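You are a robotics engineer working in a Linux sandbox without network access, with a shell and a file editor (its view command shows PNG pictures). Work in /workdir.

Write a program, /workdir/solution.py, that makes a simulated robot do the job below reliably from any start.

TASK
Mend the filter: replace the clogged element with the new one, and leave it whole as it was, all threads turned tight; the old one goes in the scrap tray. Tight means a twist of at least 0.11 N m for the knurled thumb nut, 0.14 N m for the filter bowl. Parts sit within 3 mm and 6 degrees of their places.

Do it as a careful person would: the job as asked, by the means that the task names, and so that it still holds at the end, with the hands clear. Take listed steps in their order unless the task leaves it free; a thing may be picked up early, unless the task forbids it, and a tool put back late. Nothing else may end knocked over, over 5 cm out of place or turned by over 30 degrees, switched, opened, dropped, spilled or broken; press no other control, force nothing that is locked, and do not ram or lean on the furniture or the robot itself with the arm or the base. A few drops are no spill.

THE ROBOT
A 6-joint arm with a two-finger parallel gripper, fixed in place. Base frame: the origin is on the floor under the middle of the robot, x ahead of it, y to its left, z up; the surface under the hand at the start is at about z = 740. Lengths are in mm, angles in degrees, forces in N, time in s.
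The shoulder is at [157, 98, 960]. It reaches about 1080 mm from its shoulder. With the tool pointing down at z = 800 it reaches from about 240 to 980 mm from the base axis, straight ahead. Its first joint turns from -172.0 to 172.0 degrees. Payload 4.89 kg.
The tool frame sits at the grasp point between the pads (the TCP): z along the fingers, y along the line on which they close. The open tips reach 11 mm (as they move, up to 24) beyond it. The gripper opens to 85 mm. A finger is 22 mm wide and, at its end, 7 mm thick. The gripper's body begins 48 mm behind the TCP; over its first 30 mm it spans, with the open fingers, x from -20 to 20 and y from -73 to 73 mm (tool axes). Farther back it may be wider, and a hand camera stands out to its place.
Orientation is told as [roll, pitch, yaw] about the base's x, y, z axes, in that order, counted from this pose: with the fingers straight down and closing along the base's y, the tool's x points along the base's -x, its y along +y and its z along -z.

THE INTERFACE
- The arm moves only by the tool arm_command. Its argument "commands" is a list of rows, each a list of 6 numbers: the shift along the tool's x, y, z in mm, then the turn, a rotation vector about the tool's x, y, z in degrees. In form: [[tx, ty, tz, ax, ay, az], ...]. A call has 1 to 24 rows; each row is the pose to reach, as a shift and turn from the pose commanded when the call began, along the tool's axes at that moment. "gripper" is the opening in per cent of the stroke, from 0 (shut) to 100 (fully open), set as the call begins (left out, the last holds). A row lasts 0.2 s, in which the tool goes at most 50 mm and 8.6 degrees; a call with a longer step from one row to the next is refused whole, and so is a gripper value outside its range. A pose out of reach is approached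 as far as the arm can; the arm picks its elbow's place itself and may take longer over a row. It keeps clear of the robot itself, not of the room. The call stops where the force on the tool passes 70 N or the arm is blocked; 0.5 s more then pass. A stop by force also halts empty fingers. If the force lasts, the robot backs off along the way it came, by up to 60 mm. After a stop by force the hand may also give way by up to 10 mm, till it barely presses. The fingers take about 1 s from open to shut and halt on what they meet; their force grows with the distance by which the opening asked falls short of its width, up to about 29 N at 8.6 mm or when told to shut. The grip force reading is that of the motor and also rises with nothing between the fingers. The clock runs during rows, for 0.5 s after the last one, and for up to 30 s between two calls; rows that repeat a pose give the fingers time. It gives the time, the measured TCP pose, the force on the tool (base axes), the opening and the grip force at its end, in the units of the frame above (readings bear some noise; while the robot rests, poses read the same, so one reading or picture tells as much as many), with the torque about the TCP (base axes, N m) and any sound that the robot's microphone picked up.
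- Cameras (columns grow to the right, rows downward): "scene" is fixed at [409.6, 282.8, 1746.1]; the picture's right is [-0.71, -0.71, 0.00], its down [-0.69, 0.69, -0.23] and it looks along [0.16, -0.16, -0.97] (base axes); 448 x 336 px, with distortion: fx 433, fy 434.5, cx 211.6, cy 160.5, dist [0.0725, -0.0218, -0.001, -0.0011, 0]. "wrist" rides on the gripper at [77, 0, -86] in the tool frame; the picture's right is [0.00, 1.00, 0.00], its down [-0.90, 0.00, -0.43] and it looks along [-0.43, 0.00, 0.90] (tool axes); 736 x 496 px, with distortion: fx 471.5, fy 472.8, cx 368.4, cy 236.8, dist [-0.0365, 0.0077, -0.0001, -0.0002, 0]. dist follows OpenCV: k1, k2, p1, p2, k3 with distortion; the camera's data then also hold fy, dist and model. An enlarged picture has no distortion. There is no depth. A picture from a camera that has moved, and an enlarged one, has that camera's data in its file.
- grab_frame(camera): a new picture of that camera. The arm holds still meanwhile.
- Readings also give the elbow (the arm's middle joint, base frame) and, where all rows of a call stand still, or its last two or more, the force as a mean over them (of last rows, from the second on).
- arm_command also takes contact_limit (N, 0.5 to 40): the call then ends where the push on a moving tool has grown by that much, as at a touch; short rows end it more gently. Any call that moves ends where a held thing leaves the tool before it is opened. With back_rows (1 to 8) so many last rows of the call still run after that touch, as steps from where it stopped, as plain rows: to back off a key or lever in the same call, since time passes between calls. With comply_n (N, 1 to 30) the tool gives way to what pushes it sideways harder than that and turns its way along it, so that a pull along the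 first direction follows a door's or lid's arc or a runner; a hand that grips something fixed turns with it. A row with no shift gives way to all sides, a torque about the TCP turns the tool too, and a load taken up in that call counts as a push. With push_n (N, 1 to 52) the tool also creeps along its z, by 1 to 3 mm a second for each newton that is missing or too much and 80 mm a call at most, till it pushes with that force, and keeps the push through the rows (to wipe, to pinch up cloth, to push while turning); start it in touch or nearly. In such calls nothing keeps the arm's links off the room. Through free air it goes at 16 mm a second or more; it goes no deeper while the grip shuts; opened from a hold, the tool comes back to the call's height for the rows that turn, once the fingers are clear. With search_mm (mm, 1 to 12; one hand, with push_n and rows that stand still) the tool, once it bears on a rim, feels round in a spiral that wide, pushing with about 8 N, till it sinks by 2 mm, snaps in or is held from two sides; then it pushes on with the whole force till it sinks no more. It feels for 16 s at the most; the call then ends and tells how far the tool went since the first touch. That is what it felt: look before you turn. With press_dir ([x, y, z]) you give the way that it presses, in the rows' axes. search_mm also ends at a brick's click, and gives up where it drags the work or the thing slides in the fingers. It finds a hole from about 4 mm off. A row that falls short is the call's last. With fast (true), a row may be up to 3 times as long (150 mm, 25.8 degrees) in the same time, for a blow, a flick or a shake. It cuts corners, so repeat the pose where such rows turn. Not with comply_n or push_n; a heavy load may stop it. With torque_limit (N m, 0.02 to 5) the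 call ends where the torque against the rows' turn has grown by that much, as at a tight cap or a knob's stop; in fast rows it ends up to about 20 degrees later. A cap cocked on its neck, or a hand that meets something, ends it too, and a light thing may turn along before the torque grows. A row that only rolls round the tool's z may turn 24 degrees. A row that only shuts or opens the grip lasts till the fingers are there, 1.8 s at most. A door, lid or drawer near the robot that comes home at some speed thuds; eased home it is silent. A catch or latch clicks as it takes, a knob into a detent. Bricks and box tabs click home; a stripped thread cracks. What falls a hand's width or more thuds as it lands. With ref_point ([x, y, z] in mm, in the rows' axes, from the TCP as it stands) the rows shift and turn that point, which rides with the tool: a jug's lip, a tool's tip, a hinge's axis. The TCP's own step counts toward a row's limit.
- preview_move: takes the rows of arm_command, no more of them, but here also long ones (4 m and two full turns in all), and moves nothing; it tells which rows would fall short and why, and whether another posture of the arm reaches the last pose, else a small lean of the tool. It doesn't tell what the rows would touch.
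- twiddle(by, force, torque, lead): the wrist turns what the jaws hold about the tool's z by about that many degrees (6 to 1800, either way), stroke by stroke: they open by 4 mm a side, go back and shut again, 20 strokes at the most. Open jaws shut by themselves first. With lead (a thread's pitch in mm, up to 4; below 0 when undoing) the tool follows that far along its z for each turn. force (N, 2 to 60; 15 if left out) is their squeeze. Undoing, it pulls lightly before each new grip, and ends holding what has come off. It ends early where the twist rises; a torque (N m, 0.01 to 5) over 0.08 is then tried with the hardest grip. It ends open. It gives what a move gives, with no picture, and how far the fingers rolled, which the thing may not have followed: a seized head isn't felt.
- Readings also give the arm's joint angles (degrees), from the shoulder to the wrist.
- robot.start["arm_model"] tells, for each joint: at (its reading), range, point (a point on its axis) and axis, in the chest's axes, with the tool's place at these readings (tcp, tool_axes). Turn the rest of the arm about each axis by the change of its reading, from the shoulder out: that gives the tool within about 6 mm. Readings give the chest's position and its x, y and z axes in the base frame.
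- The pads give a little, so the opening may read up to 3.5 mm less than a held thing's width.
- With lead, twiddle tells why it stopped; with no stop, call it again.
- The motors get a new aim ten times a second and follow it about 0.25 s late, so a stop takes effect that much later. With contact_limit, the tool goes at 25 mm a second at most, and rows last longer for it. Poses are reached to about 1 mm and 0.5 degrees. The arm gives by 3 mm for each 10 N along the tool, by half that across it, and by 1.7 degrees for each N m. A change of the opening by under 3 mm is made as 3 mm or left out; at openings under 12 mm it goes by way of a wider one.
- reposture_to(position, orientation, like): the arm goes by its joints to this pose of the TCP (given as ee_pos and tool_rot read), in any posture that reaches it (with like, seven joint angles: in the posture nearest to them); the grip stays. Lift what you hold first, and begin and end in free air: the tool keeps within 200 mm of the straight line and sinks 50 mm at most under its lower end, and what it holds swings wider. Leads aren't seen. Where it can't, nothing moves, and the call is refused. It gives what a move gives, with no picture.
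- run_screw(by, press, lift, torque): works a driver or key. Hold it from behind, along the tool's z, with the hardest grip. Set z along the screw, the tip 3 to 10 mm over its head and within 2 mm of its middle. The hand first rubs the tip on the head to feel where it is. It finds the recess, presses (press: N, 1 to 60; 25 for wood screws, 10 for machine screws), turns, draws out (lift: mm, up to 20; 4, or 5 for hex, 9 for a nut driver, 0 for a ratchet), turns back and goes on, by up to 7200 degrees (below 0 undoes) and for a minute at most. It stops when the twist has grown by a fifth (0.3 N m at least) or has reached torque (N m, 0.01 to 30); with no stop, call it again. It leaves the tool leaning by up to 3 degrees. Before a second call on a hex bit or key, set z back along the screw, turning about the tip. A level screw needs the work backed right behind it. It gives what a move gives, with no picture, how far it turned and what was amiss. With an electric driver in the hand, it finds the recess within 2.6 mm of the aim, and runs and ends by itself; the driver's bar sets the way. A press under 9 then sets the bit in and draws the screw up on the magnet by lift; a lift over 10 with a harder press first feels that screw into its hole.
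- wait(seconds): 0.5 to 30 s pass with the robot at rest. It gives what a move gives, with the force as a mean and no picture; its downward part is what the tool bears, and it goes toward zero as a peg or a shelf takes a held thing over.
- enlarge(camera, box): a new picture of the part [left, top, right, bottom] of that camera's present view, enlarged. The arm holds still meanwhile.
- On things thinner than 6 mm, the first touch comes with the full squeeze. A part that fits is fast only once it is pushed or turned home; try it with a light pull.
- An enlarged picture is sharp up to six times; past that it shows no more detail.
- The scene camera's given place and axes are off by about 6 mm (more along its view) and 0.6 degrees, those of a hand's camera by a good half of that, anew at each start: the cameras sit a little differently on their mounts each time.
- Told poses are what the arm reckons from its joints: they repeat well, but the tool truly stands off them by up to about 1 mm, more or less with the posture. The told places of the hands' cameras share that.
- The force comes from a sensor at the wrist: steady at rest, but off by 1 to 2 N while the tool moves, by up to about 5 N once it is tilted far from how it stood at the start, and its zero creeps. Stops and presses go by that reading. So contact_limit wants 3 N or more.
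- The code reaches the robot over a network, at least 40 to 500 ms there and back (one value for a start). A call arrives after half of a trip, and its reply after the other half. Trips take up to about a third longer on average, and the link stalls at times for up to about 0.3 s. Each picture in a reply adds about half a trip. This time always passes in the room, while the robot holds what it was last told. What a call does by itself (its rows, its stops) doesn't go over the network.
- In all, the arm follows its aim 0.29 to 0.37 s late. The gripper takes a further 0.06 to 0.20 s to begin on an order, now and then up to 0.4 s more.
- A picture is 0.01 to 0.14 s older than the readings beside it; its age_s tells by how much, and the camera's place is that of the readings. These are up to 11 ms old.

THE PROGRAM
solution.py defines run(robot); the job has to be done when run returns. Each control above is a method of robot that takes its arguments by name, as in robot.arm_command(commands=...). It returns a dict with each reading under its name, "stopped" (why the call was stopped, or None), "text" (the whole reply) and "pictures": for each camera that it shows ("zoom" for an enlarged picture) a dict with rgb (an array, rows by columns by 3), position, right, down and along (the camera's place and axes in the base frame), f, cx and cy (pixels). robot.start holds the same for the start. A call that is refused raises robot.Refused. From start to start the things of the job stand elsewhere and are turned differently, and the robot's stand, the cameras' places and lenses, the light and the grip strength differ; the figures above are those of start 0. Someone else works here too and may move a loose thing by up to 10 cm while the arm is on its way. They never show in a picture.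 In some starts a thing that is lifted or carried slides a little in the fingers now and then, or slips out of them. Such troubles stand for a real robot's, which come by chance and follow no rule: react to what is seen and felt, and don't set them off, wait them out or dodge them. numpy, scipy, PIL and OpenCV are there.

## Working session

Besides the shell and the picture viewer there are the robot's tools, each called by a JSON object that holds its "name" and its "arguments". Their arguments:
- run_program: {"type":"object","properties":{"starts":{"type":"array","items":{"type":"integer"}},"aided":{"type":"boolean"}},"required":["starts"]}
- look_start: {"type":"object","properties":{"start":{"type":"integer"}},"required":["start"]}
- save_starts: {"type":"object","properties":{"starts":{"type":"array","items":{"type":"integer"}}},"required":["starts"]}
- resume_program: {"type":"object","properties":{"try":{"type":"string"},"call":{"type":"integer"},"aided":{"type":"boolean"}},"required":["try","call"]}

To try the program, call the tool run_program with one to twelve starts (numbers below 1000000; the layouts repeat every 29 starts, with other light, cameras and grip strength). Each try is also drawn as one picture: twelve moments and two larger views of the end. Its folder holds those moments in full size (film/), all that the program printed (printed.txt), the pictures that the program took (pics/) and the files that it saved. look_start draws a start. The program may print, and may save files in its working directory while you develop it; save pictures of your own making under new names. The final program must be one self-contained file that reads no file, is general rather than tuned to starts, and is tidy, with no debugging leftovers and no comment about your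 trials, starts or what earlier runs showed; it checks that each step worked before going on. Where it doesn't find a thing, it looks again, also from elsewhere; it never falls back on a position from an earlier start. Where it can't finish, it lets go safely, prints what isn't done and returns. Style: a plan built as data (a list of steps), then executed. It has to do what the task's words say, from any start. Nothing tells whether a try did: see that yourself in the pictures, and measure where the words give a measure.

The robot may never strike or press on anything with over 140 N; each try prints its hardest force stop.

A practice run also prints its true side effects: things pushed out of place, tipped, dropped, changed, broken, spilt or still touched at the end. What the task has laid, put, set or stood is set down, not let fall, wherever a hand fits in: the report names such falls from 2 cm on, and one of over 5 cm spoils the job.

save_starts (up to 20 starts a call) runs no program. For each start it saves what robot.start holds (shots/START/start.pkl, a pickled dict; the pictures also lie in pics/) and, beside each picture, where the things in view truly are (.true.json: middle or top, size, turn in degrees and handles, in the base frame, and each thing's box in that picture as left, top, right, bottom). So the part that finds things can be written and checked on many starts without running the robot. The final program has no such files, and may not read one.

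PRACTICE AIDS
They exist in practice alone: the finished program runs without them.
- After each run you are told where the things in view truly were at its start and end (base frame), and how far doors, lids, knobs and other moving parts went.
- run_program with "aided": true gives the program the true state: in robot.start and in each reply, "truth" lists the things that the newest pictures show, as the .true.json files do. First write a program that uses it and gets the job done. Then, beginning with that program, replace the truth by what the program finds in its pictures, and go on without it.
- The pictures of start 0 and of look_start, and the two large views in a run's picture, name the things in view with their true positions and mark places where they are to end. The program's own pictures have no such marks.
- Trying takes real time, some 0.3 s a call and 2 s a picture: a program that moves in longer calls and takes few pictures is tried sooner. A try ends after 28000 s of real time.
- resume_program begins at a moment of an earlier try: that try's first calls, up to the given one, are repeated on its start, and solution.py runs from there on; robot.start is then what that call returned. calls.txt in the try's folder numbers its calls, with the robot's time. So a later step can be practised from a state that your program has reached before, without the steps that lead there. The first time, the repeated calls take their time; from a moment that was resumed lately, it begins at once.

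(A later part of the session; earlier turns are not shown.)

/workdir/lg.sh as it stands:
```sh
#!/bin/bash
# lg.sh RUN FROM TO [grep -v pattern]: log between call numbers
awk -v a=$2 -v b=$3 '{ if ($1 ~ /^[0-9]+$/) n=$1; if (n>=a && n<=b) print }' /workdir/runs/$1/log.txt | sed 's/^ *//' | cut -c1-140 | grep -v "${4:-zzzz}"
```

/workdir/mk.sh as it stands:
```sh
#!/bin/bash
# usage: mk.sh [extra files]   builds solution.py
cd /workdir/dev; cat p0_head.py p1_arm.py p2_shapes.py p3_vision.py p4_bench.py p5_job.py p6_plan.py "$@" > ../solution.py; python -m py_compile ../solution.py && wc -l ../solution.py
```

```bash
cd /workdir; cat dev/p5_job.py
```

```text
# ---------------------------------------------------------------- the work

CRUISE = TABLE + 153            # the hand and its load pass over everything at this height
AMPLE = 10.0                    # room beyond this does not count in choosing a pose
YAWS = np.arange(-150.0, 151.0, 10.0)
LOOKOUTS = [Aim(np.array([x, y, z], float), yaw, 5) for x, y, z, yaw in (
    (620, 30, 1130, 0), (620, 400, 1130, 0), (720, 230, 1130, 0), (480, 230, 1130, 0), (600, 560, 1100, 40),
    (640, -200, 1130, -30), (700, 330, 1060, 90), (740, 60, 1060, -90))]


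class Job:
    def __init__(self, robot):
        self.robot = robot
        self.arm = Arm(robot)
        self.bench = Bench()
        self.mount = np.zeros(6)
        self.hand_from_camera = camera_pose(robot.start["pictures"]["wrist"]).inverse @ self.arm.hand
        self.held = None        # the part in the fingers,
        self.grasp = None       # its pose in the tool frame,
        self.spun = 0.0         # and its heading less the tool's
        self.doubted = False    # whether it has failed to go on as it is held

    # -- getting about and looking

    def cruise(self):
        """The height of the TCP at which the hand can go anywhere."""
        return CRUISE + max(24.0, self.held.hold if self.held else 0.0)

    def go(self, aim, **options):
        if self.arm.move(aim, **options):
            raise Trouble("the arm was stopped on its way")

    def travel(self, aim, opening=None):
        """Go to a pose by way of the height at which nothing is in the way."""
        here = self.arm.aim
        if flat_distance(here.point, aim.point) > 15 or max(abs(here.yaw - aim.yaw), abs(here.pitch - aim.pitch)) > 8:
            height = max(self.cruise(), aim.point[2])
            if here.point[2] < height - 2:
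                self.go(here.at(height).within_reach())
            if aim.point[2] < height:
                self.go(aim.at(height).within_reach(), opening=opening)
        self.go(aim, rest=1, opening=opening)
        self.arm.tare()

    def feel(self, aim, step=1.5, limit=3.0):
        """Move slowly to a pose. True if something was touched on the way."""
        return self.arm.move(aim, step=step, contact_limit=limit)

    def rise(self):
        """Go straight up to cruising height, slowly while the hand or its load may still touch something."""
        if self.arm.aim.point[2] < self.cruise() - 1:
            if self.held and self.feel(self.arm.aim.raised(20), 1.5, 13.0):
                self.let_go()
                raise Trouble("the part in the hand is held fast")
            self.arm.move(self.arm.aim.at(max(self.cruise(), self.arm.aim.point[2])).within_reach(), step=10)

    def look(self):
        """A picture from the hand. What is held is measured in it, and then left out of it."""
        picture = self.robot.grab_frame(camera="wrist")["pictures"]["wrist"]
        view = View(picture, self.mount, camera_pose(picture) @ self.hand_from_camera, self.arm.opening)
        if self.held:
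            self.measure_grasp(view)
            view.hide((view.hand @ self.grasp)(rims(self.held.shape)))
        return view

    def find(self, thing, last=None):
        """Look for a thing from above its last place, and then from all round the bench."""
        near = [Aim(at_height(last.origin, z), yaw) for z, yaw in ((950, 0), (1040, 70), (1040, -70))] if last else []
        for aim in near + LOOKOUTS:
            self.travel(aim.within_reach(), None if self.held else STROKE)
            if self.bench.sight(thing, self.look(), 0.5):
                return
        raise Trouble(f"the {thing.name} is nowhere to be seen")

    def line_up(self, thing, aim_for, opening=None):
        """Go to the pose that `aim_for` gives for a thing, till a look from there shows it unmoved."""
        for _ in range(5):
            aim = aim_for()
            self.travel(aim.within_reach(), opening)
            view = self.look()
            if not self.bench.sight(thing, view):
                self.find(thing, self.bench.places[thing])
                continue
            for part in self.bench.loose_parts():
                if part is not thing and view.shows(self.bench.places[part](rims(part.shape))).mean() > 0.6:
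                    self.bench.sight(part, view, SURE)
            if flat_distance(aim_for().point, aim.point) < 8:
                return view
        raise Trouble(f"the {thing.name} does not keep still")

    def merit(self, aim, part, load=None):
        """How good a pose is for taking or leaving a part: by its room, its reach and a straight wrist."""
        points = aim.hand(hand_points(part.gape))
        room = self.bench.room(points, part)
        if load is not None:
            room = min(room, self.bench.room(load + 0.1 * UP + POCKET_DEPTH * UP, part))
        wrist = abs(self.arm.yaw_for_wrist(aim.point, 0) - aim.yaw)
        return min(room, AMPLE, spare_reach(aim.hand) + AMPLE, WRIST_END - wrist) - abs(aim.yaw) / 100

    # -- holding

    def close_on(self, part, pose, aim):
        """Shut the fingers on a part that is at `pose`."""
        self.arm.grip(0)
        if abs(self.arm.opening - 2 * part.radius) > 3.5:
            self.arm.grip(part.gape)
            raise Trouble(f"the fingers did not close squarely on the {part.name}")
        self.note_held(part, pose, aim)

    def note_held(self, part, pose, aim):
        inside = aim.hand.inverse @ pose
        lean = np.degrees(np.arctan2(inside.axis[0], inside.axis[2]))
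        self.held, self.grasp = part, Pose(inside.origin * [1, 0, 1], turn("y", lean))
        self.spun = heading(pose.axes[:, 1]) - 90.0 - aim.yaw
        self.doubted = False
        self.arm.held_width = self.arm.opening
        self.bench.places.pop(part, None)

    def held_pose(self):
        return self.arm.hand @ self.grasp @ Pose(0 * UP, turn("z", self.spun))

    def let_go(self):
        part, pose = self.held, self.held_pose()
        self.arm.grip(part.gape)
        self.held = None
        return pose

    def measure_grasp(self, view):
        """See how the held part sits in the fingers: it may have slid along its axis, or even swung."""
        shape, before = self.held.shape, view.hand @ self.grasp
        starts = view.scan(shape, [before @ Pose(-6 * UP)], (0, 0, 8), 0.5) or [before]
        slid = fit(shape, starts[0], [view], (0.1, 0.3, 3, 0, 0, 0), (3, 2, 2))
        pinch = Pose(view.hand([0, 0, 12]), view.hand.axes)
        turned = [pinch @ Pose(0 * UP, turn("y", angle)) @ pinch.inverse @ before for angle in steps_within(40, 4)]
        fits = [fit(shape, start, [view], (3, 0.3, 3, 0.2, 5, 0), (4, 3, 2, 2))
                for start in [slid] + view.scan(shape, turned, (9, 0, 15), 1.0)]
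        swung = max(fits, key=lambda pose: view.match(shape, pose))
        self.grasp = view.hand.inverse @ (swung if view.match(shape, swung) > view.match(shape, slid) + 0.12 else slid)

    def aim_to_stand(self, foot, yaw):
        """The pose of the tool in which the held part stands upright at `foot`."""
        axis = self.grasp.axis
        pitch = float(np.degrees(np.arctan2(axis[0], -axis[2])))
        return Aim(foot - tool_axes(yaw, pitch) @ self.grasp.origin, yaw, pitch)

    def grasps(self, part, pose):
        """The poses in which the fingers might take a loose part."""
        if pose.tilt < 45:
            return [(Aim(pose.origin + part.hold * UP, yaw), pose) for yaw in YAWS]
        ends = [pose] + [pose @ Pose(part.height * UP, turn("y", 180))] * part.two_ended
        options = []
        for end, (pitch, about) in itertools.product(ends, ((-40, 180), (50, 0))):
            yaw = wrap(heading(end.axis) + about)
            pinch = end([0, 0, max(part.height - 18, min(part.height, 15))])
            depth = np.clip(part.radius - 8, 6, 20)
            aim = Aim(pinch - tool_axes(yaw, pitch)[:, 2] * (tip_reach(2 * part.radius) - depth), yaw, pitch)
            options += [(aim.raised(rise), end) for rise in (0, 3)]
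        return options

    def best_grasp(self, part):
        options = self.grasps(part, self.bench.places[part])
        return max(options, key=lambda option: self.merit(option[0], part))

    def pick_up(self, part):
        """Take a loose part, whether it stands or lies."""
        places = self.bench.places
        views = [self.line_up(part, lambda: Aim(at_height(places[part](part.height / 2 * UP), self.cruise())), STROKE)]
        aim, _ = self.best_grasp(part)
        top = places[part](rims(part.shape))[:, 2].max()
        self.travel(aim.at(max(aim.point[2], top + 10) + 30), part.gape + 10)
        views.append(self.look())
        before = places[part]
        if not self.bench.sight(part, views[-1]) or flat_distance(before.origin, places[part].origin) > 8:
            raise Trouble(f"the {part.name} is no longer where it was")
        lying = places[part].tilt > 45
        places[part] = fit(part.shape, places[part], views, (2, 3, 3, 8, 5, 0) if lying else (3, 3, 1, 1, 1, 0))
        aim, pose = min(self.grasps(part, places[part]),
                        key=lambda option: abs(option[0].yaw - aim.yaw) + abs(option[0].point[2] - aim.point[2]))
        self.go(aim.at(self.arm.aim.point[2] - 8), opening=part.gape)
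        if self.feel(aim, 3.0) and self.arm.hand.origin[2] > aim.point[2] + 4:
            raise Trouble(f"the hand met something on its way to the {part.name}")
        self.close_on(part, pose, replace(aim, point=self.arm.hand.origin))
        self.go(self.arm.aim.raised(20), step=8)

    def lower_onto(self, aim, slack):
        """Lower the held part till it bears, which it should do at `aim`, or at most `slack` higher."""
        highest = (aim.hand @ self.grasp).origin[2] + slack
        if not (self.feel(aim.raised(7), 2.5) or self.feel(aim.raised(-6), 1.0)):
            raise Trouble(f"the {self.held.name} finds nothing to rest on")
        if self.held_pose().origin[2] > highest:
            self.look()
        if self.held_pose().origin[2] > highest:
            raise Trouble(f"the {self.held.name} meets something above its place")

    def set_down(self, ground, spots):
        """Stand the held part on the first of the spots that has room; `ground` is what they depend on."""
        part = self.held

        def choice():
            best = []
            for foot in spots():
                load = foot + rims(part.shape)
                aims = [self.aim_to_stand(foot, yaw) for yaw in YAWS]
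                merits = [min(self.merit(aim, part, load), AMPLE + spare_reach(aim.at(self.cruise()).hand))
                          for aim in aims]
                best.append((max(merits), aims[int(np.argmax(merits))]))
                if max(merits) > 4:
                    break
            return max(best, key=lambda item: item[0])[1]

        self.line_up(ground, lambda: choice().at(self.cruise()))
        aim = choice()
        self.travel(aim.raised(16))
        self.lower_onto(aim, 4.0 + max(0.0, tip_reach(self.arm.opening) - self.grasp.origin[2]))
        self.bench.places[part] = self.let_go()
        self.rise()
        self.line_up(part, lambda: self.arm.aim.at(self.cruise()))

    # -- the filter

    def over_filter(self, z, yaw=0.0):
        return Aim(at_height(self.bench.places[HEAD].origin, z), yaw)

    def tug(self):
        """Pull lightly on what is held. True if it is fast."""
        low, slack = self.arm.aim, self.arm.force[2]
        self.arm.move(low.raised(2.5), step=1.3, rest=2)
        fast = self.arm.force[2] < slack - 3.0 or self.feel(low.raised(10), 1.0, 5.0)
        if fast:
            self.arm.move(low, step=1.3)
        return fast

    def wind_back(self, part, z, wrist):
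        """Open round a threaded part, roll the wrist to this angle and centre the hand again."""
        self.arm.roll(self.arm.wrist - wrist, opening=2 * part.radius + 9)
        self.go(self.over_filter(z, self.arm.aim.yaw))

    def unscrew(self, part, z):
        """Turn a part off its thread, stroke by stroke; it ends held."""
        for _ in range(int(1.6 * part.catch / part.lead) + 3):
            self.wind_back(part, z, WRIST_END)
            self.arm.roll(self.arm.wrist + WRIST_END, part.lead, opening=0)
            if abs(self.arm.opening - 2 * part.radius) > 3.5:
                break
            z = min(z + part.lead * 2 * WRIST_END / 360, TABLE + part.seat + part.catch + part.hold)
            if not self.tug():
                return
        self.arm.grip(part.gape)
        raise Trouble(f"the {part.name} does not come off its thread")

    def take_off(self, part):
        """Take the uppermost part off the filter."""
        self.line_up(HEAD, lambda: self.over_filter(self.cruise() + 8), part.gape)
        seat = self.bench.seat_of(part)
        aim = self.over_filter(seat.origin[2] + part.hold)
        self.go(aim.at(max(aim.point[2], seat.origin[2] + part.height + 20) + 10))
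        if self.feel(aim, 4.0) and self.arm.hand.origin[2] > aim.point[2] + 4:
            raise Trouble(f"the hand met something on its way to the {part.name}")
        if part.lead:
            self.unscrew(part, aim.point[2])
            self.note_held(part, Pose(self.arm.hand.origin - part.hold * UP), self.arm.aim)
        else:
            self.close_on(part, seat, replace(aim, point=self.arm.hand.origin))
        self.bench.fitted.remove(part)
        self.rise()

    def offer(self, part, yaw_for):
        """Lower the held part onto the filter till it bears on its seat, thread or catch."""
        clear = TABLE + max(solid.high for solid in (ROD, *stacked(self.bench.fitted))) + 10

        def aim_at(z):
            return self.aim_to_stand(at_height(self.bench.places[HEAD].origin, z), yaw_for())

        self.line_up(HEAD, lambda: aim_at(clear + 8))
        if not self.sits_square():
            raise Trouble(f"the {part.name} has slid in the fingers")
        self.go(aim_at(clear - 4))
        self.doubted = True
        self.lower_onto(aim_at(TABLE + part.seat + part.catch), 2.8)

    def sits_square(self):
        """Whether the held part is near enough to how it should be held to be fitted so."""
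        lean = abs(self.aim_to_stand(0 * UP, 0).pitch)
        aside, _, deep = self.grasp.origin
        overlap = self.held.wall + tip_reach(2 * self.held.radius) - deep
        return lean < (2.5 if self.held.lead else 10) and abs(aside) < 8 and deep > self.held.hold - 10 and overlap > 3

    def screw_on(self, part):
        """Turn a part that bears on its thread down to its seat and tighten it."""
        travel = 360 * part.catch / part.lead
        turned, snug = 0.0, False
        self.go(self.arm.aim.raised(-0.8))
        while not snug:
            first, start = turned == 0, self.arm.wrist
            near = turned + 2 * WRIST_END > travel - 240
            snug = self.arm.roll(start - WRIST_END, part.lead, 8.0 if first or near else 15.0,
                                 self.grasp.origin * first, opening=0, torque_limit=0.08)
            turned += self.arm.wrist - start
            z = TABLE + part.seat + part.hold + max(part.catch - part.lead * turned / 360, 0.0)
            if first:
                if not self.tug():
                    raise Trouble(f"the {part.name} did not catch its thread")
                self.held = None
                self.bench.fitted.append(part)
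                self.arm.held_width = None
            if turned > travel + 1100:
                raise Trouble(f"the {part.name} does not reach its seat")
            if not snug or self.arm.wrist > WRIST_END - 35:
                self.wind_back(part, z, 0 if snug else -WRIST_END)
        if turned < travel - 450:
            raise Trouble(f"the {part.name} binds on its thread")
        self.tighten(part)

    def tighten(self, part):
        self.arm.grip(0)
        twists = []
        while len(twists) < 14 and (not twists or twists[-1] < 1.5 * part.tight):
            self.arm.roll(-2.5, part.lead)
            twists.append(abs(self.arm.twist))
        if np.median(twists[-3:]) < 1.15 * part.tight and twists[-1] < 1.5 * part.tight:
            raise Trouble(f"the {part.name} does not get tight")

    def push_home(self, part):
        """Press a part into its catch with the fingertips, which stand on its top."""
        top = self.over_filter(TABLE + part.seat + part.height + tip_reach(part.radius), self.arm.aim.yaw)
        self.go(top.raised(14), step=12)
        self.arm.grip(part.radius)
        self.feel(top.raised(-4), 1.0)
        before = self.arm.hand.origin[2]
        self.feel(top.raised(-14), 0.8, 29.0)
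        home = "snap" in self.arm.reading["text"] or self.arm.hand.origin[2] < before - 0.8
        self.arm.move(self.arm.aim.raised(14), step=3)
        if not home:
            raise Trouble(f"the {part.name} does not snap into place")

    def shows_fitted(self, part, most):
        """Whether a look shows the part on the filter, at most this far above its seat."""
        view = self.line_up(HEAD, lambda: self.over_filter(self.cruise() + 8), STROKE)
        seat = self.bench.seat_of(part)
        starts = view.scan(part.shape, [seat @ Pose(most / 2 * UP)], (0, 0, most / 2 + 1), 1.0)
        poses = [fit(part.shape, start, [view], (0.4, 0.4, 3, 0.3, 0.3, 0)) for start in starts]
        return any(self.bench.score(part, pose, view) > SEEN and pose.origin[2] < seat.origin[2] + most
                   for pose in poses)

    def fetch(self, part):
        """Get a part into the hand from wherever it is."""
        if self.held is not part:
            if part in self.bench.fitted:
                self.take_off(part)
            else:
                self.pick_up(part)

    def recover(self, trouble, part=None):
        """Get the hand into the clear after a trouble, and find out where the step's part now is."""
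        if isinstance(trouble, Slipped) and self.held:
            where, part, self.held = self.held_pose().origin, self.held, None
            self.bench.places[part] = Pose(at_height(where, self.bench.floor_under(where, part.radius)))
            self.robot.wait(seconds=2.0)
        elif not self.held:
            self.arm.grip(min(self.arm.opening + 10, STROKE))
        self.rise()
        if part is None or self.held:
            return
        if part in self.bench.fitted:
            self.bench.fitted.remove(part)
        last = self.bench.places.pop(part, None)
        by_filter = last is None or flat_distance(last.origin, self.bench.places[HEAD].origin) < 60
        if by_filter and self.shows_fitted(part, 14):
            self.bench.fitted.append(part)
        else:
            self.find(part, last or self.bench.places[HEAD])

    # -- the steps

    def survey(self):
        """Find the filter, the board, the tray and the new element."""
        views = []
        for aim in LOOKOUTS[:2]:
            self.travel(aim, STROKE)
            views.append(self.look())
        self.bench.take_in(views)
        for thing in (HEAD, BOARD, TRAY, NEW):
            score, pose = max((self.bench.search(thing, view) for view in views), key=lambda item: item[0])
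            if score > 0.55:
                self.bench.places[thing] = pose
            else:
                self.find(thing)

    def measure_filter(self):
        """Look at the filter from all round, which also tells how the camera sits on the hand."""
        views = [self.line_up(HEAD, lambda: self.over_filter(TABLE + 290), STROKE)]
        shape = HEAD.shape + stacked([GUARD]) + stacked([BOWL])[:1]
        for yaw in (-90, 90, 0):
            self.travel(self.over_filter(TABLE + 185, yaw))
            views.append(self.look())
            self.mount[:] = 0
            for view in views:
                view.set_mount(self.mount)
            pose = fit(shape, self.bench.places[HEAD], views, LEVEL, (16, 12, 8, 5, 3, 2, 2, 2), mount=self.mount)
            self.bench.places[HEAD] = pose
        if min(view.match(shape, pose) for view in views) < 0.55:
            self.mount[:] = 0
            raise Trouble("the views of the filter do not agree")

    def make_ready(self, part):
        """Stand the new part in its pocket if it lies, or stands where the others are to go."""
        if self.held is None:
            place = self.bench.places[part]
            taken = [other.pocket for other in self.bench.fitted if other.pocket]
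            spot = self.bench.places[BOARD].local(place.origin)
            if place.tilt < 45 and all(flat_distance(spot, pocket) > pocket[2] + 45 for pocket in taken):
                return
        self.park(part)

    def park(self, part):
        self.fetch(part)
        self.set_down(BOARD, lambda: self.bench.spots(part))
        if self.bench.places[part].tilt > 45:
            raise Trouble(f"the {part.name} fell over")

    def scrap(self, part):
        places = self.bench.places
        self.fetch(part)
        self.set_down(TRAY, lambda: [places[TRAY](4 * UP)])
        if np.abs(places[TRAY].local(places[part](part.height / 2 * UP))[:2]).max() > 42:
            raise Trouble(f"the {part.name} is not in the tray")

    def put_on(self, part):
        """Fit a part on the filter and make it fast."""
        self.fetch(part)
        if self.doubted or not self.sits_square():
            self.park(part)
            self.fetch(part)
        head = self.bench.places[HEAD]
        if part.lead:
            self.offer(part, lambda: self.arm.yaw_for_wrist(head.origin, -WRIST_END))
        else:
            turned = wrap(heading(head.axes[:, 0]) - self.spun) * (part is GUARD)
            self.offer(part, lambda: turned if abs(turned) < 135 else wrap(turned + 180))
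        if part.lead:
            self.screw_on(part)
            self.arm.grip(part.gape)
        else:
            self.let_go()
            self.bench.fitted.append(part)
            if part.catch:
                self.push_home(part)
        self.rise()
        if not self.shows_fitted(part, 2.5):
            raise Trouble(f"the {part.name} is not on its seat")

    def withdraw(self):
        self.travel(LOOKOUTS[0], STROKE)

    def give_up(self):
        """Leave what is held standing on the bench, and take the hand away."""
        if self.held:
            part = self.held
            self.set_down(BOARD, lambda: self.bench.spots(part))
        self.withdraw()
```

```bash
cd /workdir; cat dev/p6_plan.py dev/spy.py dev/mkres.py dev/v1.py
```

```text
# ---------------------------------------------------------------- the plan

PLAN = [
    ("look over the bench", Job.survey),
    ("measure the filter", Job.measure_filter),
    ("stand the new element ready", Job.make_ready, NEW),
    ("pull off the guard", Job.park, GUARD),
    ("unscrew the bowl", Job.park, BOWL),
    ("unscrew the thumb nut", Job.park, NUT),
    ("lift off the baffle", Job.park, BAFFLE),
    ("put the clogged element in the scrap tray", Job.scrap, OLD),
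    ("fit the new element", Job.put_on, NEW),
    ("fit the baffle", Job.put_on, BAFFLE),
    ("screw the thumb nut tight", Job.put_on, NUT),
    ("screw the bowl tight", Job.put_on, BOWL),
    ("push the guard home", Job.put_on, GUARD),
    ("take the hand away", Job.withdraw),
]
ATTEMPTS = 7


def carry_out(job, name, action, *arguments):
    """Try a step till it works. False if it never does."""
    trouble = None
    for _ in range(ATTEMPTS):
        try:
            if trouble:
                job.recover(trouble, *arguments)
            action(job, *arguments)
            return True
        except (Trouble, job.robot.Refused) as error:
            trouble = error
            print(f"{name}: {error}")
    return False


def run(robot):
    job = Job(robot)
    for index, step in enumerate(PLAN):
        if not carry_out(job, *step):
            carry_out(job, "let go safely", Job.give_up)
            print("Not done:", "; ".join(name for name, *_ in PLAN[index:]))
            return
    print("The filter is mended.")


# ---- development wrapper: logs calls, keeps pictures with truth
import pickle as _pk, time as _time, traceback as _tb, sys as _sys, copy as _copy
class Spy:
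    SKIP=('clock','ee_pos','tool_rot','contact_force','torque','gripper_width','grip_force','joint angles','elbow','chest position','chest axes',"joints allow a turn about the tool's z of",'mean force')
    def __init__(s, robot):
        s.r = robot; s.start = robot.start; s.Refused = robot.Refused; s.last = robot.start; s.n = 0; s.tag = ''; s.job = None; s.depth = 0; s.inhand = None
        s.f = open('log.txt', 'w'); s.T = {}; s.note(robot.start)
        if 'wrist' not in s.start['pictures']:
            s.start = dict(s.start); s.start['pictures'] = robot.grab_frame(camera='wrist')['pictures']; s.n += 1
    def say(s, *a): print(' ' * s.depth, *a, file=s.f, flush=True)
    def note(s, r):
        for t in r.get('truth') or []:
            if 'centre' not in t or 'yaw' not in t or 'mailer' in t['name']: continue
            o = s.T.get(t['name'])
            if o is None or np.abs(np.subtract(o['centre'], t['centre'])).max() > 0.5 or o['tilt'] != t['tilt']:
                s.say('      TRUE', t['name'], *[int(v) for v in t['centre']], 'yaw', int(t['yaw']), 'tilt', t['tilt'])
            s.T[t['name']] = t
            j = s.job
            if j is not None and j.held is not None and j.held.name in t["name"] and 'ee_pos' in r:
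                h = Pose(np.array(r['ee_pos']), turn('xyz', r['tool_rot']) @ TOOL_DOWN); o = h.local(t['centre'])
                if s.inhand is None or s.inhand[0] is not j.held or np.abs(o - s.inhand[1]).max() > 2.2:
                    s.say('      SLID' if s.inhand and s.inhand[0] is j.held else '      HOLD', t['name'], np.round(o, 1), 'tilt', t['tilt']); s.inhand = (j.held, o)
            elif j is not None and j.held is None: s.inhand = None
    def state(s):
        j = s.job
        if j is None: return None
        P = lambda p: None if p is None else (p.origin, p.axes)
        return dict(mount=j.mount.copy(), held=j.held and j.held.name, grasp=P(j.grasp), spun=j.spun, places={t.name: P(p) for t, p in j.bench.places.items()},
                    fitted=[p.name for p in j.bench.fitted], white=j.bench.table_colour, leaflet=j.bench.leaflet, hfc=P(j.hand_from_camera), width=j.arm.held_width)
    def __getattr__(s, name):
        def call(**k):
            r = getattr(s.r, name)(**k); s.n += 1
            if 'ee_pos' in r:
                s.last = r
                s.say(s.n, f"t{r['clock']:.0f}", *r['ee_pos'], 'r', *r['tool_rot'], 'F', *np.round(r.get('mean force', r['contact_force']), 1), 'T', r['torque'][2], 'w', r['gripper_width'],
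                      *[l.split('; the commanded')[0].replace('the force on the tool changed by as much as was asked', 'touch') for l in r['text'].split('\n') if l.split(':')[0] not in s.SKIP])
            for cam, pic in r['pictures'].items():
                pic = dict(pic); pic['png'] = cv2.imencode('.png', pic.pop('rgb'))[1]
                tag = s.tag + '_' + _sys._getframe(3).f_code.co_name if s.job else s.tag
                s.note(r)
                _pk.dump(dict(pic=pic, tag=tag, p=s.last['ee_pos'], rot=s.last['tool_rot'], w=s.last['gripper_width'], truth=r.get('truth'), T=dict(s.T), state=s.state()), open(f'snap_{s.n:03d}_{tag}.pkl', 'wb'))
                s.say(s.n, 'PIC', tag)
            s.note(r)
            return r
        return call
def _fmt(x):
    if isinstance(x, Thing): return x.name
    if isinstance(x, Pose): return f"[{x.origin[0]:.1f} {x.origin[1]:.1f} {x.origin[2]:.1f} tilt {x.tilt:.0f} yaw {heading(x.axes[:, 0] if x.tilt < 45 else x.axis):.0f}]"
    if isinstance(x, Aim): return f"<{x.point[0]:.1f} {x.point[1]:.1f} {x.point[2]:.1f} y{x.yaw:.0f} p{x.pitch:.1f}>"
    if isinstance(x, tuple): return '(' + ' '.join(map(_fmt, x)) + ')'
    if isinstance(x, (float, np.floating)): return f'{x:.2f}'
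    if isinstance(x, View) or callable(x) or isinstance(x, list): return '.'
    return str(x)
def restore(job, st):
    things = {t.name: t for t in (HEAD, BOARD, TRAY, GUARD, BOWL, NUT, BAFFLE, OLD, NEW)}
    A = lambda p: Pose(np.array(p[0]), np.array(p[1]))
    job.mount = np.array(st['mount']); job.held = things.get(st['held']); job.grasp = st['grasp'] and A(st['grasp']); job.spun = st['spun']
    job.bench.places = {things[n]: A(p) for n, p in st['places'].items()}; job.bench.fitted = [things[n] for n in st['fitted']]
    job.bench.table_colour = np.array(st['white']); job.bench.leaflet = np.array(st['leaflet']); job.arm.held_width = st['width']; job.hand_from_camera = A(st['hfc'])
def watch(robot):
    s = Spy(robot)
    def wrap_(cls, name, before=True, after=None):
        f = getattr(cls, name)
        def g(self, *a, **k):
            if before: s.say('>', name, *map(_fmt, a))
            s.depth += 1
            try: r = f(self, *a, **k)
            except Exception as e:
                s.say('!', name, repr(e)); raise
            finally: s.depth -= 1
            if after: s.say('<', name, *[_fmt(x) for x in after(self, a, r)])
            return r
        setattr(cls, name, g)
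    for n in ('find', 'pick_up', 'set_down', 'unscrew', 'take_off', 'screw_on', 'tighten', 'push_home', 'recover'): wrap_(Job, n)
    wrap_(Job, 'look', False)
    for n in ('offer', 'shows_fitted'): wrap_(Job, n, True, lambda j, a, r: [r])
    wrap_(Job, 'best_grasp', False, lambda j, a, r: [r[0], j.merit(r[0], a[0])])
    wrap_(Job, 'measure_grasp', False, lambda j, a, r: [j.held, *j.grasp.origin, 'lean', j.aim_to_stand(0 * UP, 0).pitch, 'match', a[0].match(j.held.shape, a[0].hand @ j.grasp)])
    wrap_(Bench, 'sight', False, lambda b, a, r: [a[0], r, b.places.get(a[0]), b.score(a[0], b.places[a[0]], a[1]) if a[0] in b.places else None])
    init = Job.__init__
    def init2(self, r): init(self, r); s.job = self
    Job.__init__ = init2
    co = carry_out
    def co2(job, name, action, *a):
        s.tag = (action.__name__ + '-' + (a[0].name.split()[-1 if a[0] not in (OLD, NEW) else 0] if a else '')); s.say('=====', name, 'at call', s.n, 'cpu', round(_time.process_time()), 'mount', np.round(job.mount * [1, 1, 1, 57.3, 57.3, 57.3], 2))
        _pk.dump(s.state(), open(f'state_{s.n:03d}.pkl', 'wb'))
        try: return co(job, name, action, *a)
        except Exception:
            s.say(_tb.format_exc()); raise
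    globals()['carry_out'] = co2
    return s
_run = run
def run(robot):
    _run(watch(robot))
import sys,pickle,subprocess,numpy as np
run,call,body=sys.argv[1],int(sys.argv[2]),sys.argv[3]
def plain(x):
    if isinstance(x,dict): return {k:plain(v) for k,v in x.items()}
    if isinstance(x,(list,tuple)): return [plain(v) for v in x]
    if isinstance(x,(np.ndarray,np.generic)): return x.tolist()
    return x
import glob
f=glob.glob(f'../runs/{run}/state_{call:03d}.pkl')
st=pickle.load(open(f[0],'rb')) if f else pickle.load(open(glob.glob(f'../runs/{run}/snap_{call:03d}*')[0],'rb'))['state']
b=open(body).read() if body.endswith('.py') else f'def rest(job,s):\n    for step in PLAN[{body}]:\n        if not carry_out(job,*step): break\n'
open('res.py','w').write(f'\nSTATE={plain(st)!r}\n{b}\ndef run(robot):\n    s=watch(robot); s.n+={call}; job=Job(s); restore(job,STATE); rest(job,s)\n')
subprocess.run(['/workdir/mk.sh','spy.py','res.py'])
from tv import *
import sys
TH={t.name:t for t in (HEAD,BOARD,TRAY,GUARD,BOWL,NUT,BAFFLE,OLD,NEW)}
def load(run,n):
    d=snap(glob.glob(f'../runs/{run}/snap_{n:03d}*')[0]); st=d['state']
    pic=d['pic']; hand=camera_pose(pic)@Pose(*st['hfc'])
    v=View(pic,np.array(st['mount']),hand,d['w']); v.d=d; return v
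def crop(v,x0,y0,x1,y1,z=2,gain=True):
    im=v.d['pic']['rgb'][y0:y1,x0:x1].astype(np.float32)
    if gain: im=(im*min(2.0,230/np.percentile(im,99))).clip(0,255)
    return cv2.resize(im.astype(np.uint8),None,fx=z,fy=z,interpolation=cv2.INTER_CUBIC)
if __name__=='__main__':
    run=sys.argv[1]
    sheet([crop(load(run,int(n)),188,100,548,496,2) for n in sys.argv[2:]],3,width=2000)
```

```bash
cd /workdir; ls runs; cat runs/020_start13/printed.txt; ./lg.sh 020_start13 1 75
```

```text
002_start1
004_start0
005_start0
006_start0
007_start0
008_start0
009_start0
010_start0
011_start0
014_start0
015_start1
015_start10
015_start13
015_start14
015_start15
015_start17
015_start21
015_start24
015_start3
015_start4
015_start7
015_start9
016_start0
017_start0
018_start0
019_start0
020_start13
020_start15
020_start3
stand the new element ready: the service board does not keep still
stand the new element ready: the service board does not keep still
stand the new element ready: the service board does not keep still
stand the new element ready: it slipped out of the fingers
fit the baffle: the baffle meets something above its place
push the guard home: it slipped out of the fingers
push the guard home: the bowl guard is no longer where it was
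push the guard home: the service board does not keep still
push the guard home: it slipped out of the fingers
push the guard home: the service board does not keep still
push the guard home: the service board does not keep still
push the guard home: the service board does not keep still
let go safely: the service board does not keep still
Not done: push the guard home; take the hand away
1 t1 602.1 42.5 1130.2 r 0.0 -0.1 0.1 F -0.1 0.5 -0.4 T 0.0 w 85.1
2 t2 619.9 30.0 1129.5 r 0.0 4.9 0.1 F -0.5 0.2 0.3 T 0.0 w 85.1
TRUE knurled thumb nut 760 70 851 yaw -156 tilt 0
3 PIC survey-_survey
4 t6 620.5 400.2 1130.1 r 0.0 4.9 0.1 F -0.1 0.6 0.0 T 0.01 w 85.1
TRUE filter service board 709 369 747 yaw -120 tilt 0
TRUE baffle disc 760 70 839 yaw -156 tilt 0
5 PIC survey-_survey
===== measure the filter at call 5 cpu 3 mount [0. 0. 0. 0. 0. 0.]
6 t12 758.1 66.3 1030.1 r -0.1 0.2 0.0 F 0.3 0.8 -0.3 T 0.01 w 85.1
TRUE air filter leaflet 980 114 873 yaw -91 tilt 0
7 PIC measure_filter-_line_up
< sight filter head True [759.1 65.7 740.0 tilt 0 yaw -156] 0.84
< sight new element True [751.2 247.1 754.0 tilt 90 yaw -31] 0.77
8 t16 758.4 65.8 925.1 r -0.1 0.3 -90.0 F 0.4 0.0 0.2 T 0.02 w 85.1
9 PIC measure_filter-_measure_filter
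10 t23 759.4 69.9 925.1 r 0.1 0.0 82.5 F 0.3 0.5 0.2 T 0.0 w 85.1
11 t25 759.4 69.9 925.1 r 0.1 0.0 89.9 F 0.0 0.2 0.1 T 0.01 w 85.1
12 PIC measure_filter-_measure_filter
13 t29 759.3 70.0 925.0 r 0.0 0.0 -0.1 F 0.1 0.0 -0.2 T 0.0 w 85.1
14 PIC measure_filter-_measure_filter
===== stand the new element ready at call 14 cpu 3 mount [ 2.5   0.98 -0.21  0.06  0.33  0.1 ]
> pick_up new element
15 t32 767.8 237.5 916.1 r 0.0 0.1 0.0 F -0.2 0.5 -0.3 T -0.01 w 85.1
16 PIC make_ready-new_line_up
< sight new element True [752.3 252.5 753.9 tilt 90 yaw -32] 0.73
< best_grasp <758.0 249.1 767.6 y-32 p-40.0> 9.68
17 t35 757.6 249.3 917.0 r 0.0 -40.1 -31.6 F 1.0 -0.5 -0.7 T -0.02 w 52.5
18 t36 758.7 248.7 807.9 r -0.1 -40.2 -31.5 F 0.0 -0.6 -0.5 T 0.04 w 52.5
19 PIC make_ready-new_pick_up
< sight new element True [753.4 251.5 753.7 tilt 90 yaw -31] 0.65
20 t39 758.5 248.3 800.0 r -0.1 -40.2 -31.0 F 0.4 -0.4 -0.1 T 0.02 w 42.5
21 t42 758.5 248.5 767.2 r -0.1 -40.2 -31.0 F 0.6 -0.2 -0.5 T -0.02 w 42.5
22 t43 758.4 248.5 767.2 r 0.1 -39.8 -31.1 F 0.5 -0.3 -0.3 T 0.01 w 27.8
23 t45 758.3 248.5 786.9 r 0.1 -39.8 -31.1 F 0.3 -0.1 -1.1 T -0.03 w 27.8
TRUE new element 769 242 774 yaw 59 tilt 90
HOLD new element [-1.4 -0.1 17.9] tilt 90
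> set_down service board .
24 t47 757.7 249.0 931.3 r 0.0 -39.8 -31.1 F 0.4 -0.7 -0.4 T 0.01 w 27.8
TRUE new element 768 242 918 yaw 59 tilt 90
25 t50 653.9 327.9 930.9 r 0.0 50.6 0.0 F 0.5 -0.7 0.7 T -0.08 w 27.8
TRUE new element 641 328 919 yaw 172 tilt 180
26 PIC make_ready-new_line_up
< measure_grasp new element -16.15 0.12 30.64 lean 50.76 match 0.95
< sight service board False [707.5 365.0 740.0 tilt 0 yaw -119] 0.00
> find service board [707.5 365.0 740.0 tilt 0 yaw -119]
27 t52 654.0 328.0 950.4 r -0.1 50.5 0.0 F 0.7 -0.6 0.2 T -0.08 w 27.8
TRUE new element 641 328 938 yaw 172 tilt 180
28 t55 706.7 365.3 949.5 r 0.0 -0.1 0.2 F -0.1 0.1 -0.5 T 0.0 w 27.8
TRUE new element 708 365 931 yaw 168 tilt 130
TRUE new element 708 365 932 yaw 168 tilt 130
29 PIC make_ready-new_find
< measure_grasp new element -16.44 0.19 30.89 lean 50.76 match 0.80
< sight service board True [708.1 370.0 740.0 tilt 0 yaw -119] 0.75
30 t58 655.6 332.7 930.9 r 0.0 50.9 0.0 F 0.0 -0.4 1.1 T -0.05 w 27.8
TRUE new element 642 332 919 yaw 172 tilt 179
TRUE new element 642 332 918 yaw 172 tilt 179
31 PIC make_ready-new_line_up
< measure_grasp new element -16.32 0.17 30.77 lean 50.76 match 0.94
< sight service board False [708.1 370.0 740.0 tilt 0 yaw -119] 0.00
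> find service board [708.1 370.0 740.0 tilt 0 yaw -119]
32 t60 655.4 332.9 949.6 r 0.0 50.8 0.0 F 0.3 -0.6 0.4 T -0.07 w 27.8
TRUE new element 642 332 937 yaw 172 tilt 179
33 t63 707.8 370.0 950.1 r 0.0 0.0 0.1 F -0.1 0.8 -0.1 T 0.0 w 28.1
TRUE new element 709 369 932 yaw 164 tilt 127
34 PIC make_ready-new_find
< measure_grasp new element -15.25 0.20 29.89 lean 50.76 match 0.86
< sight service board True [707.9 370.1 740.0 tilt 0 yaw -119] 0.78
35 t66 655.1 332.7 930.8 r 0.2 50.9 -0.1 F 0.4 -0.8 0.4 T -0.08 w 28.1
TRUE new element 642 332 919 yaw 170 tilt 178
36 PIC make_ready-new_line_up
< measure_grasp new element -12.62 0.16 37.89 lean 40.31 match 0.98
< sight service board False [707.9 370.1 740.0 tilt 0 yaw -119] 0.00
> find service board [707.9 370.1 740.0 tilt 0 yaw -119]
37 t68 654.6 332.3 950.1 r 0.2 50.8 0.0 F 0.8 -0.3 0.2 T -0.05 w 28.1
TRUE new element 642 332 938 yaw 170 tilt 178
38 t70 707.8 370.8 950.0 r 0.0 0.0 0.1 F 0.3 0.4 -0.3 T 0.01 w 28.1
TRUE new element 709 370 932 yaw 164 tilt 127
39 PIC make_ready-new_find
< measure_grasp new element -12.94 0.25 38.27 lean 40.31 match 0.92
< sight service board True [708.0 370.0 740.0 tilt 0 yaw -119] 0.75
40 t74 655.8 332.5 931.2 r -0.2 40.3 0.1 F 0.6 0.1 0.5 T 0.02 w 28.1
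TRUE new element 646 332 917 yaw 170 tilt 167
TRUE new element 645 332 917 yaw 170 tilt 167
41 PIC make_ready-new_line_up
< measure_grasp new element -12.95 0.24 38.30 lean 40.31 match 0.96
< sight service board False [708.0 370.0 740.0 tilt 0 yaw -119] 0.00
> find service board [708.0 370.0 740.0 tilt 0 yaw -119]
42 t76 655.8 332.6 949.7 r -0.2 40.3 0.2 F 0.6 -0.3 0.6 T -0.03 w 28.1
TRUE new element 646 332 936 yaw 170 tilt 167
43 t78 708.4 369.9 950.2 r 0.0 0.2 0.0 F -0.1 0.0 -0.1 T 0.0 w 28.1
TRUE new element 710 369 932 yaw 164 tilt 127
44 PIC make_ready-new_find
< measure_grasp new element -13.12 0.32 38.51 lean 40.31 match 0.92
< sight service board True [707.8 369.9 740.0 tilt 0 yaw -119] 0.76
45 t81 656.1 332.5 930.9 r -0.1 40.3 -0.1 F 0.6 0.1 0.4 T 0.02 w 28.1
TRUE new element 646 332 917 yaw 170 tilt 167
46 PIC make_ready-new_line_up
< measure_grasp new element -13.04 0.27 38.42 lean 40.31 match 0.96
< sight service board False [707.8 369.9 740.0 tilt 0 yaw -119] 0.00
> find service board [707.8 369.9 740.0 tilt 0 yaw -119]
47 t83 656.1 332.8 949.5 r -0.1 40.2 -0.1 F 1.0 -0.2 -0.1 T -0.02 w 28.1
TRUE new element 646 332 935 yaw 170 tilt 167
48 t85 707.7 369.8 950.1 r 0.2 0.0 -0.1 F -0.1 0.3 -0.3 T 0.01 w 28.1
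TRUE new element 709 369 932 yaw 164 tilt 127
TRUE new element 709 369 933 yaw 163 tilt 127
49 PIC make_ready-new_find
< measure_grasp new element -13.20 0.31 38.59 lean 40.31 match 0.91
< sight service board True [708.0 370.0 740.0 tilt 0 yaw -119] 0.78
! set_down Trouble('the service board does not keep still')
> recover the service board does not keep still new element
> set_down service board .
50 t88 656.2 332.2 930.9 r 0.0 40.3 -0.1 F 0.5 -0.4 0.4 T -0.03 w 28.1
TRUE new element 646 332 917 yaw 170 tilt 167
51 PIC make_ready-new_line_up
< measure_grasp new element -13.12 0.28 38.50 lean 40.31 match 0.96
< sight service board False [708.0 370.0 740.0 tilt 0 yaw -119] 0.00
> find service board [708.0 370.0 740.0 tilt 0 yaw -119]
52 t90 656.4 332.4 950.2 r 0.0 40.3 -0.1 F 0.2 -0.3 0.0 T -0.04 w 28.1
TRUE new element 646 332 936 yaw 170 tilt 167
53 t92 708.1 370.5 949.9 r 0.0 -0.2 0.0 F -0.1 0.3 -0.1 T 0.0 w 28.1
TRUE new element 710 370 932 yaw 164 tilt 127
54 PIC make_ready-new_find
< measure_grasp new element -13.26 0.32 38.65 lean 40.31 match 0.91
< sight service board True [708.0 370.0 740.0 tilt 0 yaw -119] 0.77
55 t96 655.9 332.4 931.2 r 0.0 40.5 0.0 F 0.6 -0.5 0.7 T -0.04 w 28.1
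TRUE new element 645 332 917 yaw 170 tilt 168
56 PIC make_ready-new_line_up
< measure_grasp new element -13.28 0.26 38.67 lean 40.31 match 0.96
< sight service board False [708.0 370.0 740.0 tilt 0 yaw -119] 0.00
> find service board [708.0 370.0 740.0 tilt 0 yaw -119]
57 t98 655.6 332.2 950.0 r 0.0 40.5 0.0 F 0.0 -0.6 0.4 T -0.06 w 28.1
TRUE new element 645 332 935 yaw 170 tilt 168
58 t100 708.3 370.0 950.2 r -0.1 -0.2 0.1 F -0.4 0.2 -0.2 T -0.01 w 27.8
TRUE new element 710 370 932 yaw 164 tilt 127
59 PIC make_ready-new_find
< measure_grasp new element -13.39 0.31 38.77 lean 40.31 match 0.90
< sight service board True [707.9 369.9 740.0 tilt 0 yaw -119] 0.76
60 t103 655.8 331.8 931.0 r 0.3 40.5 0.1 F 0.3 0.2 0.6 T 0.02 w 27.8
TRUE new element 646 332 917 yaw 170 tilt 168
61 PIC make_ready-new_line_up
< measure_grasp new element -13.29 0.27 38.65 lean 40.31 match 0.95
< sight service board False [707.9 369.9 740.0 tilt 0 yaw -119] 0.00
> find service board [707.9 369.9 740.0 tilt 0 yaw -119]
62 t105 656.1 332.2 949.6 r 0.0 40.5 -0.1 F -0.1 -0.3 0.5 T -0.03 w 27.8
TRUE new element 646 332 935 yaw 170 tilt 168
63 t107 708.7 370.1 949.9 r 0.0 -0.1 0.0 F 0.3 -0.2 -0.2 T 0.0 w 27.8
TRUE new element 710 369 932 yaw 164 tilt 127
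64 PIC make_ready-new_find
< measure_grasp new element -13.39 0.31 38.76 lean 40.31 match 0.90
< sight service board True [707.9 370.1 740.0 tilt 0 yaw -119] 0.77
65 t110 655.9 332.2 931.0 r -0.1 40.0 0.0 F 0.3 0.1 0.5 T 0.02 w 27.8
TRUE new element 645 332 917 yaw 170 tilt 167
TRUE new element 646 332 917 yaw 170 tilt 167
66 PIC make_ready-new_line_up
< measure_grasp new element -13.42 0.25 38.79 lean 40.31 match 0.95
< sight service board False [707.9 370.1 740.0 tilt 0 yaw -119] 0.00
> find service board [707.9 370.1 740.0 tilt 0 yaw -119]
67 t112 656.1 332.5 949.8 r 0.0 40.3 0.1 F 0.0 -0.5 0.7 T -0.06 w 27.8
TRUE new element 646 332 935 yaw 170 tilt 167
68 t115 707.7 370.7 950.6 r 0.1 0.0 0.1 F -0.2 -0.6 -0.1 T 0.0 w 27.8
TRUE new element 709 370 933 yaw 164 tilt 127
69 PIC make_ready-new_find
< measure_grasp new element -13.51 0.34 38.87 lean 40.31 match 0.88
< sight service board True [708.3 370.0 740.0 tilt 0 yaw -119] 0.75
70 t118 656.1 332.4 931.0 r -0.2 40.2 -0.3 F 0.8 -0.4 0.8 T -0.04 w 27.8
TRUE new element 646 332 917 yaw 170 tilt 167
71 PIC make_ready-new_line_up
< measure_grasp new element -13.47 0.25 38.83 lean 40.31 match 0.94
< sight service board False [708.3 370.0 740.0 tilt 0 yaw -119] 0.00
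> find service board [708.3 370.0 740.0 tilt 0 yaw -119]
72 t120 656.1 332.5 949.3 r -0.2 40.1 -0.3 F 0.2 -0.5 0.5 T -0.05 w 27.8
TRUE new element 646 332 935 yaw 170 tilt 167
73 t122 708.9 369.8 950.0 r -0.1 0.0 -0.1 F -0.8 0.1 -0.4 T 0.0 w 27.8
TRUE new element 710 369 932 yaw 164 tilt 127
74 PIC make_ready-new_find
< measure_grasp new element -13.58 0.31 38.94 lean 40.31 match 0.90
< sight service board True [707.8 370.2 740.0 tilt 0 yaw -119] 0.78
! set_down Trouble('the service board does not keep still')
> recover the service board does not keep still new element
> set_down service board .
75 t125 655.5 333.5 931.4 r 0.3 40.5 0.0 F 0.7 -0.5 0.6 T -0.04 w 27.8
TRUE new element 645 333 917 yaw 170 tilt 168
```

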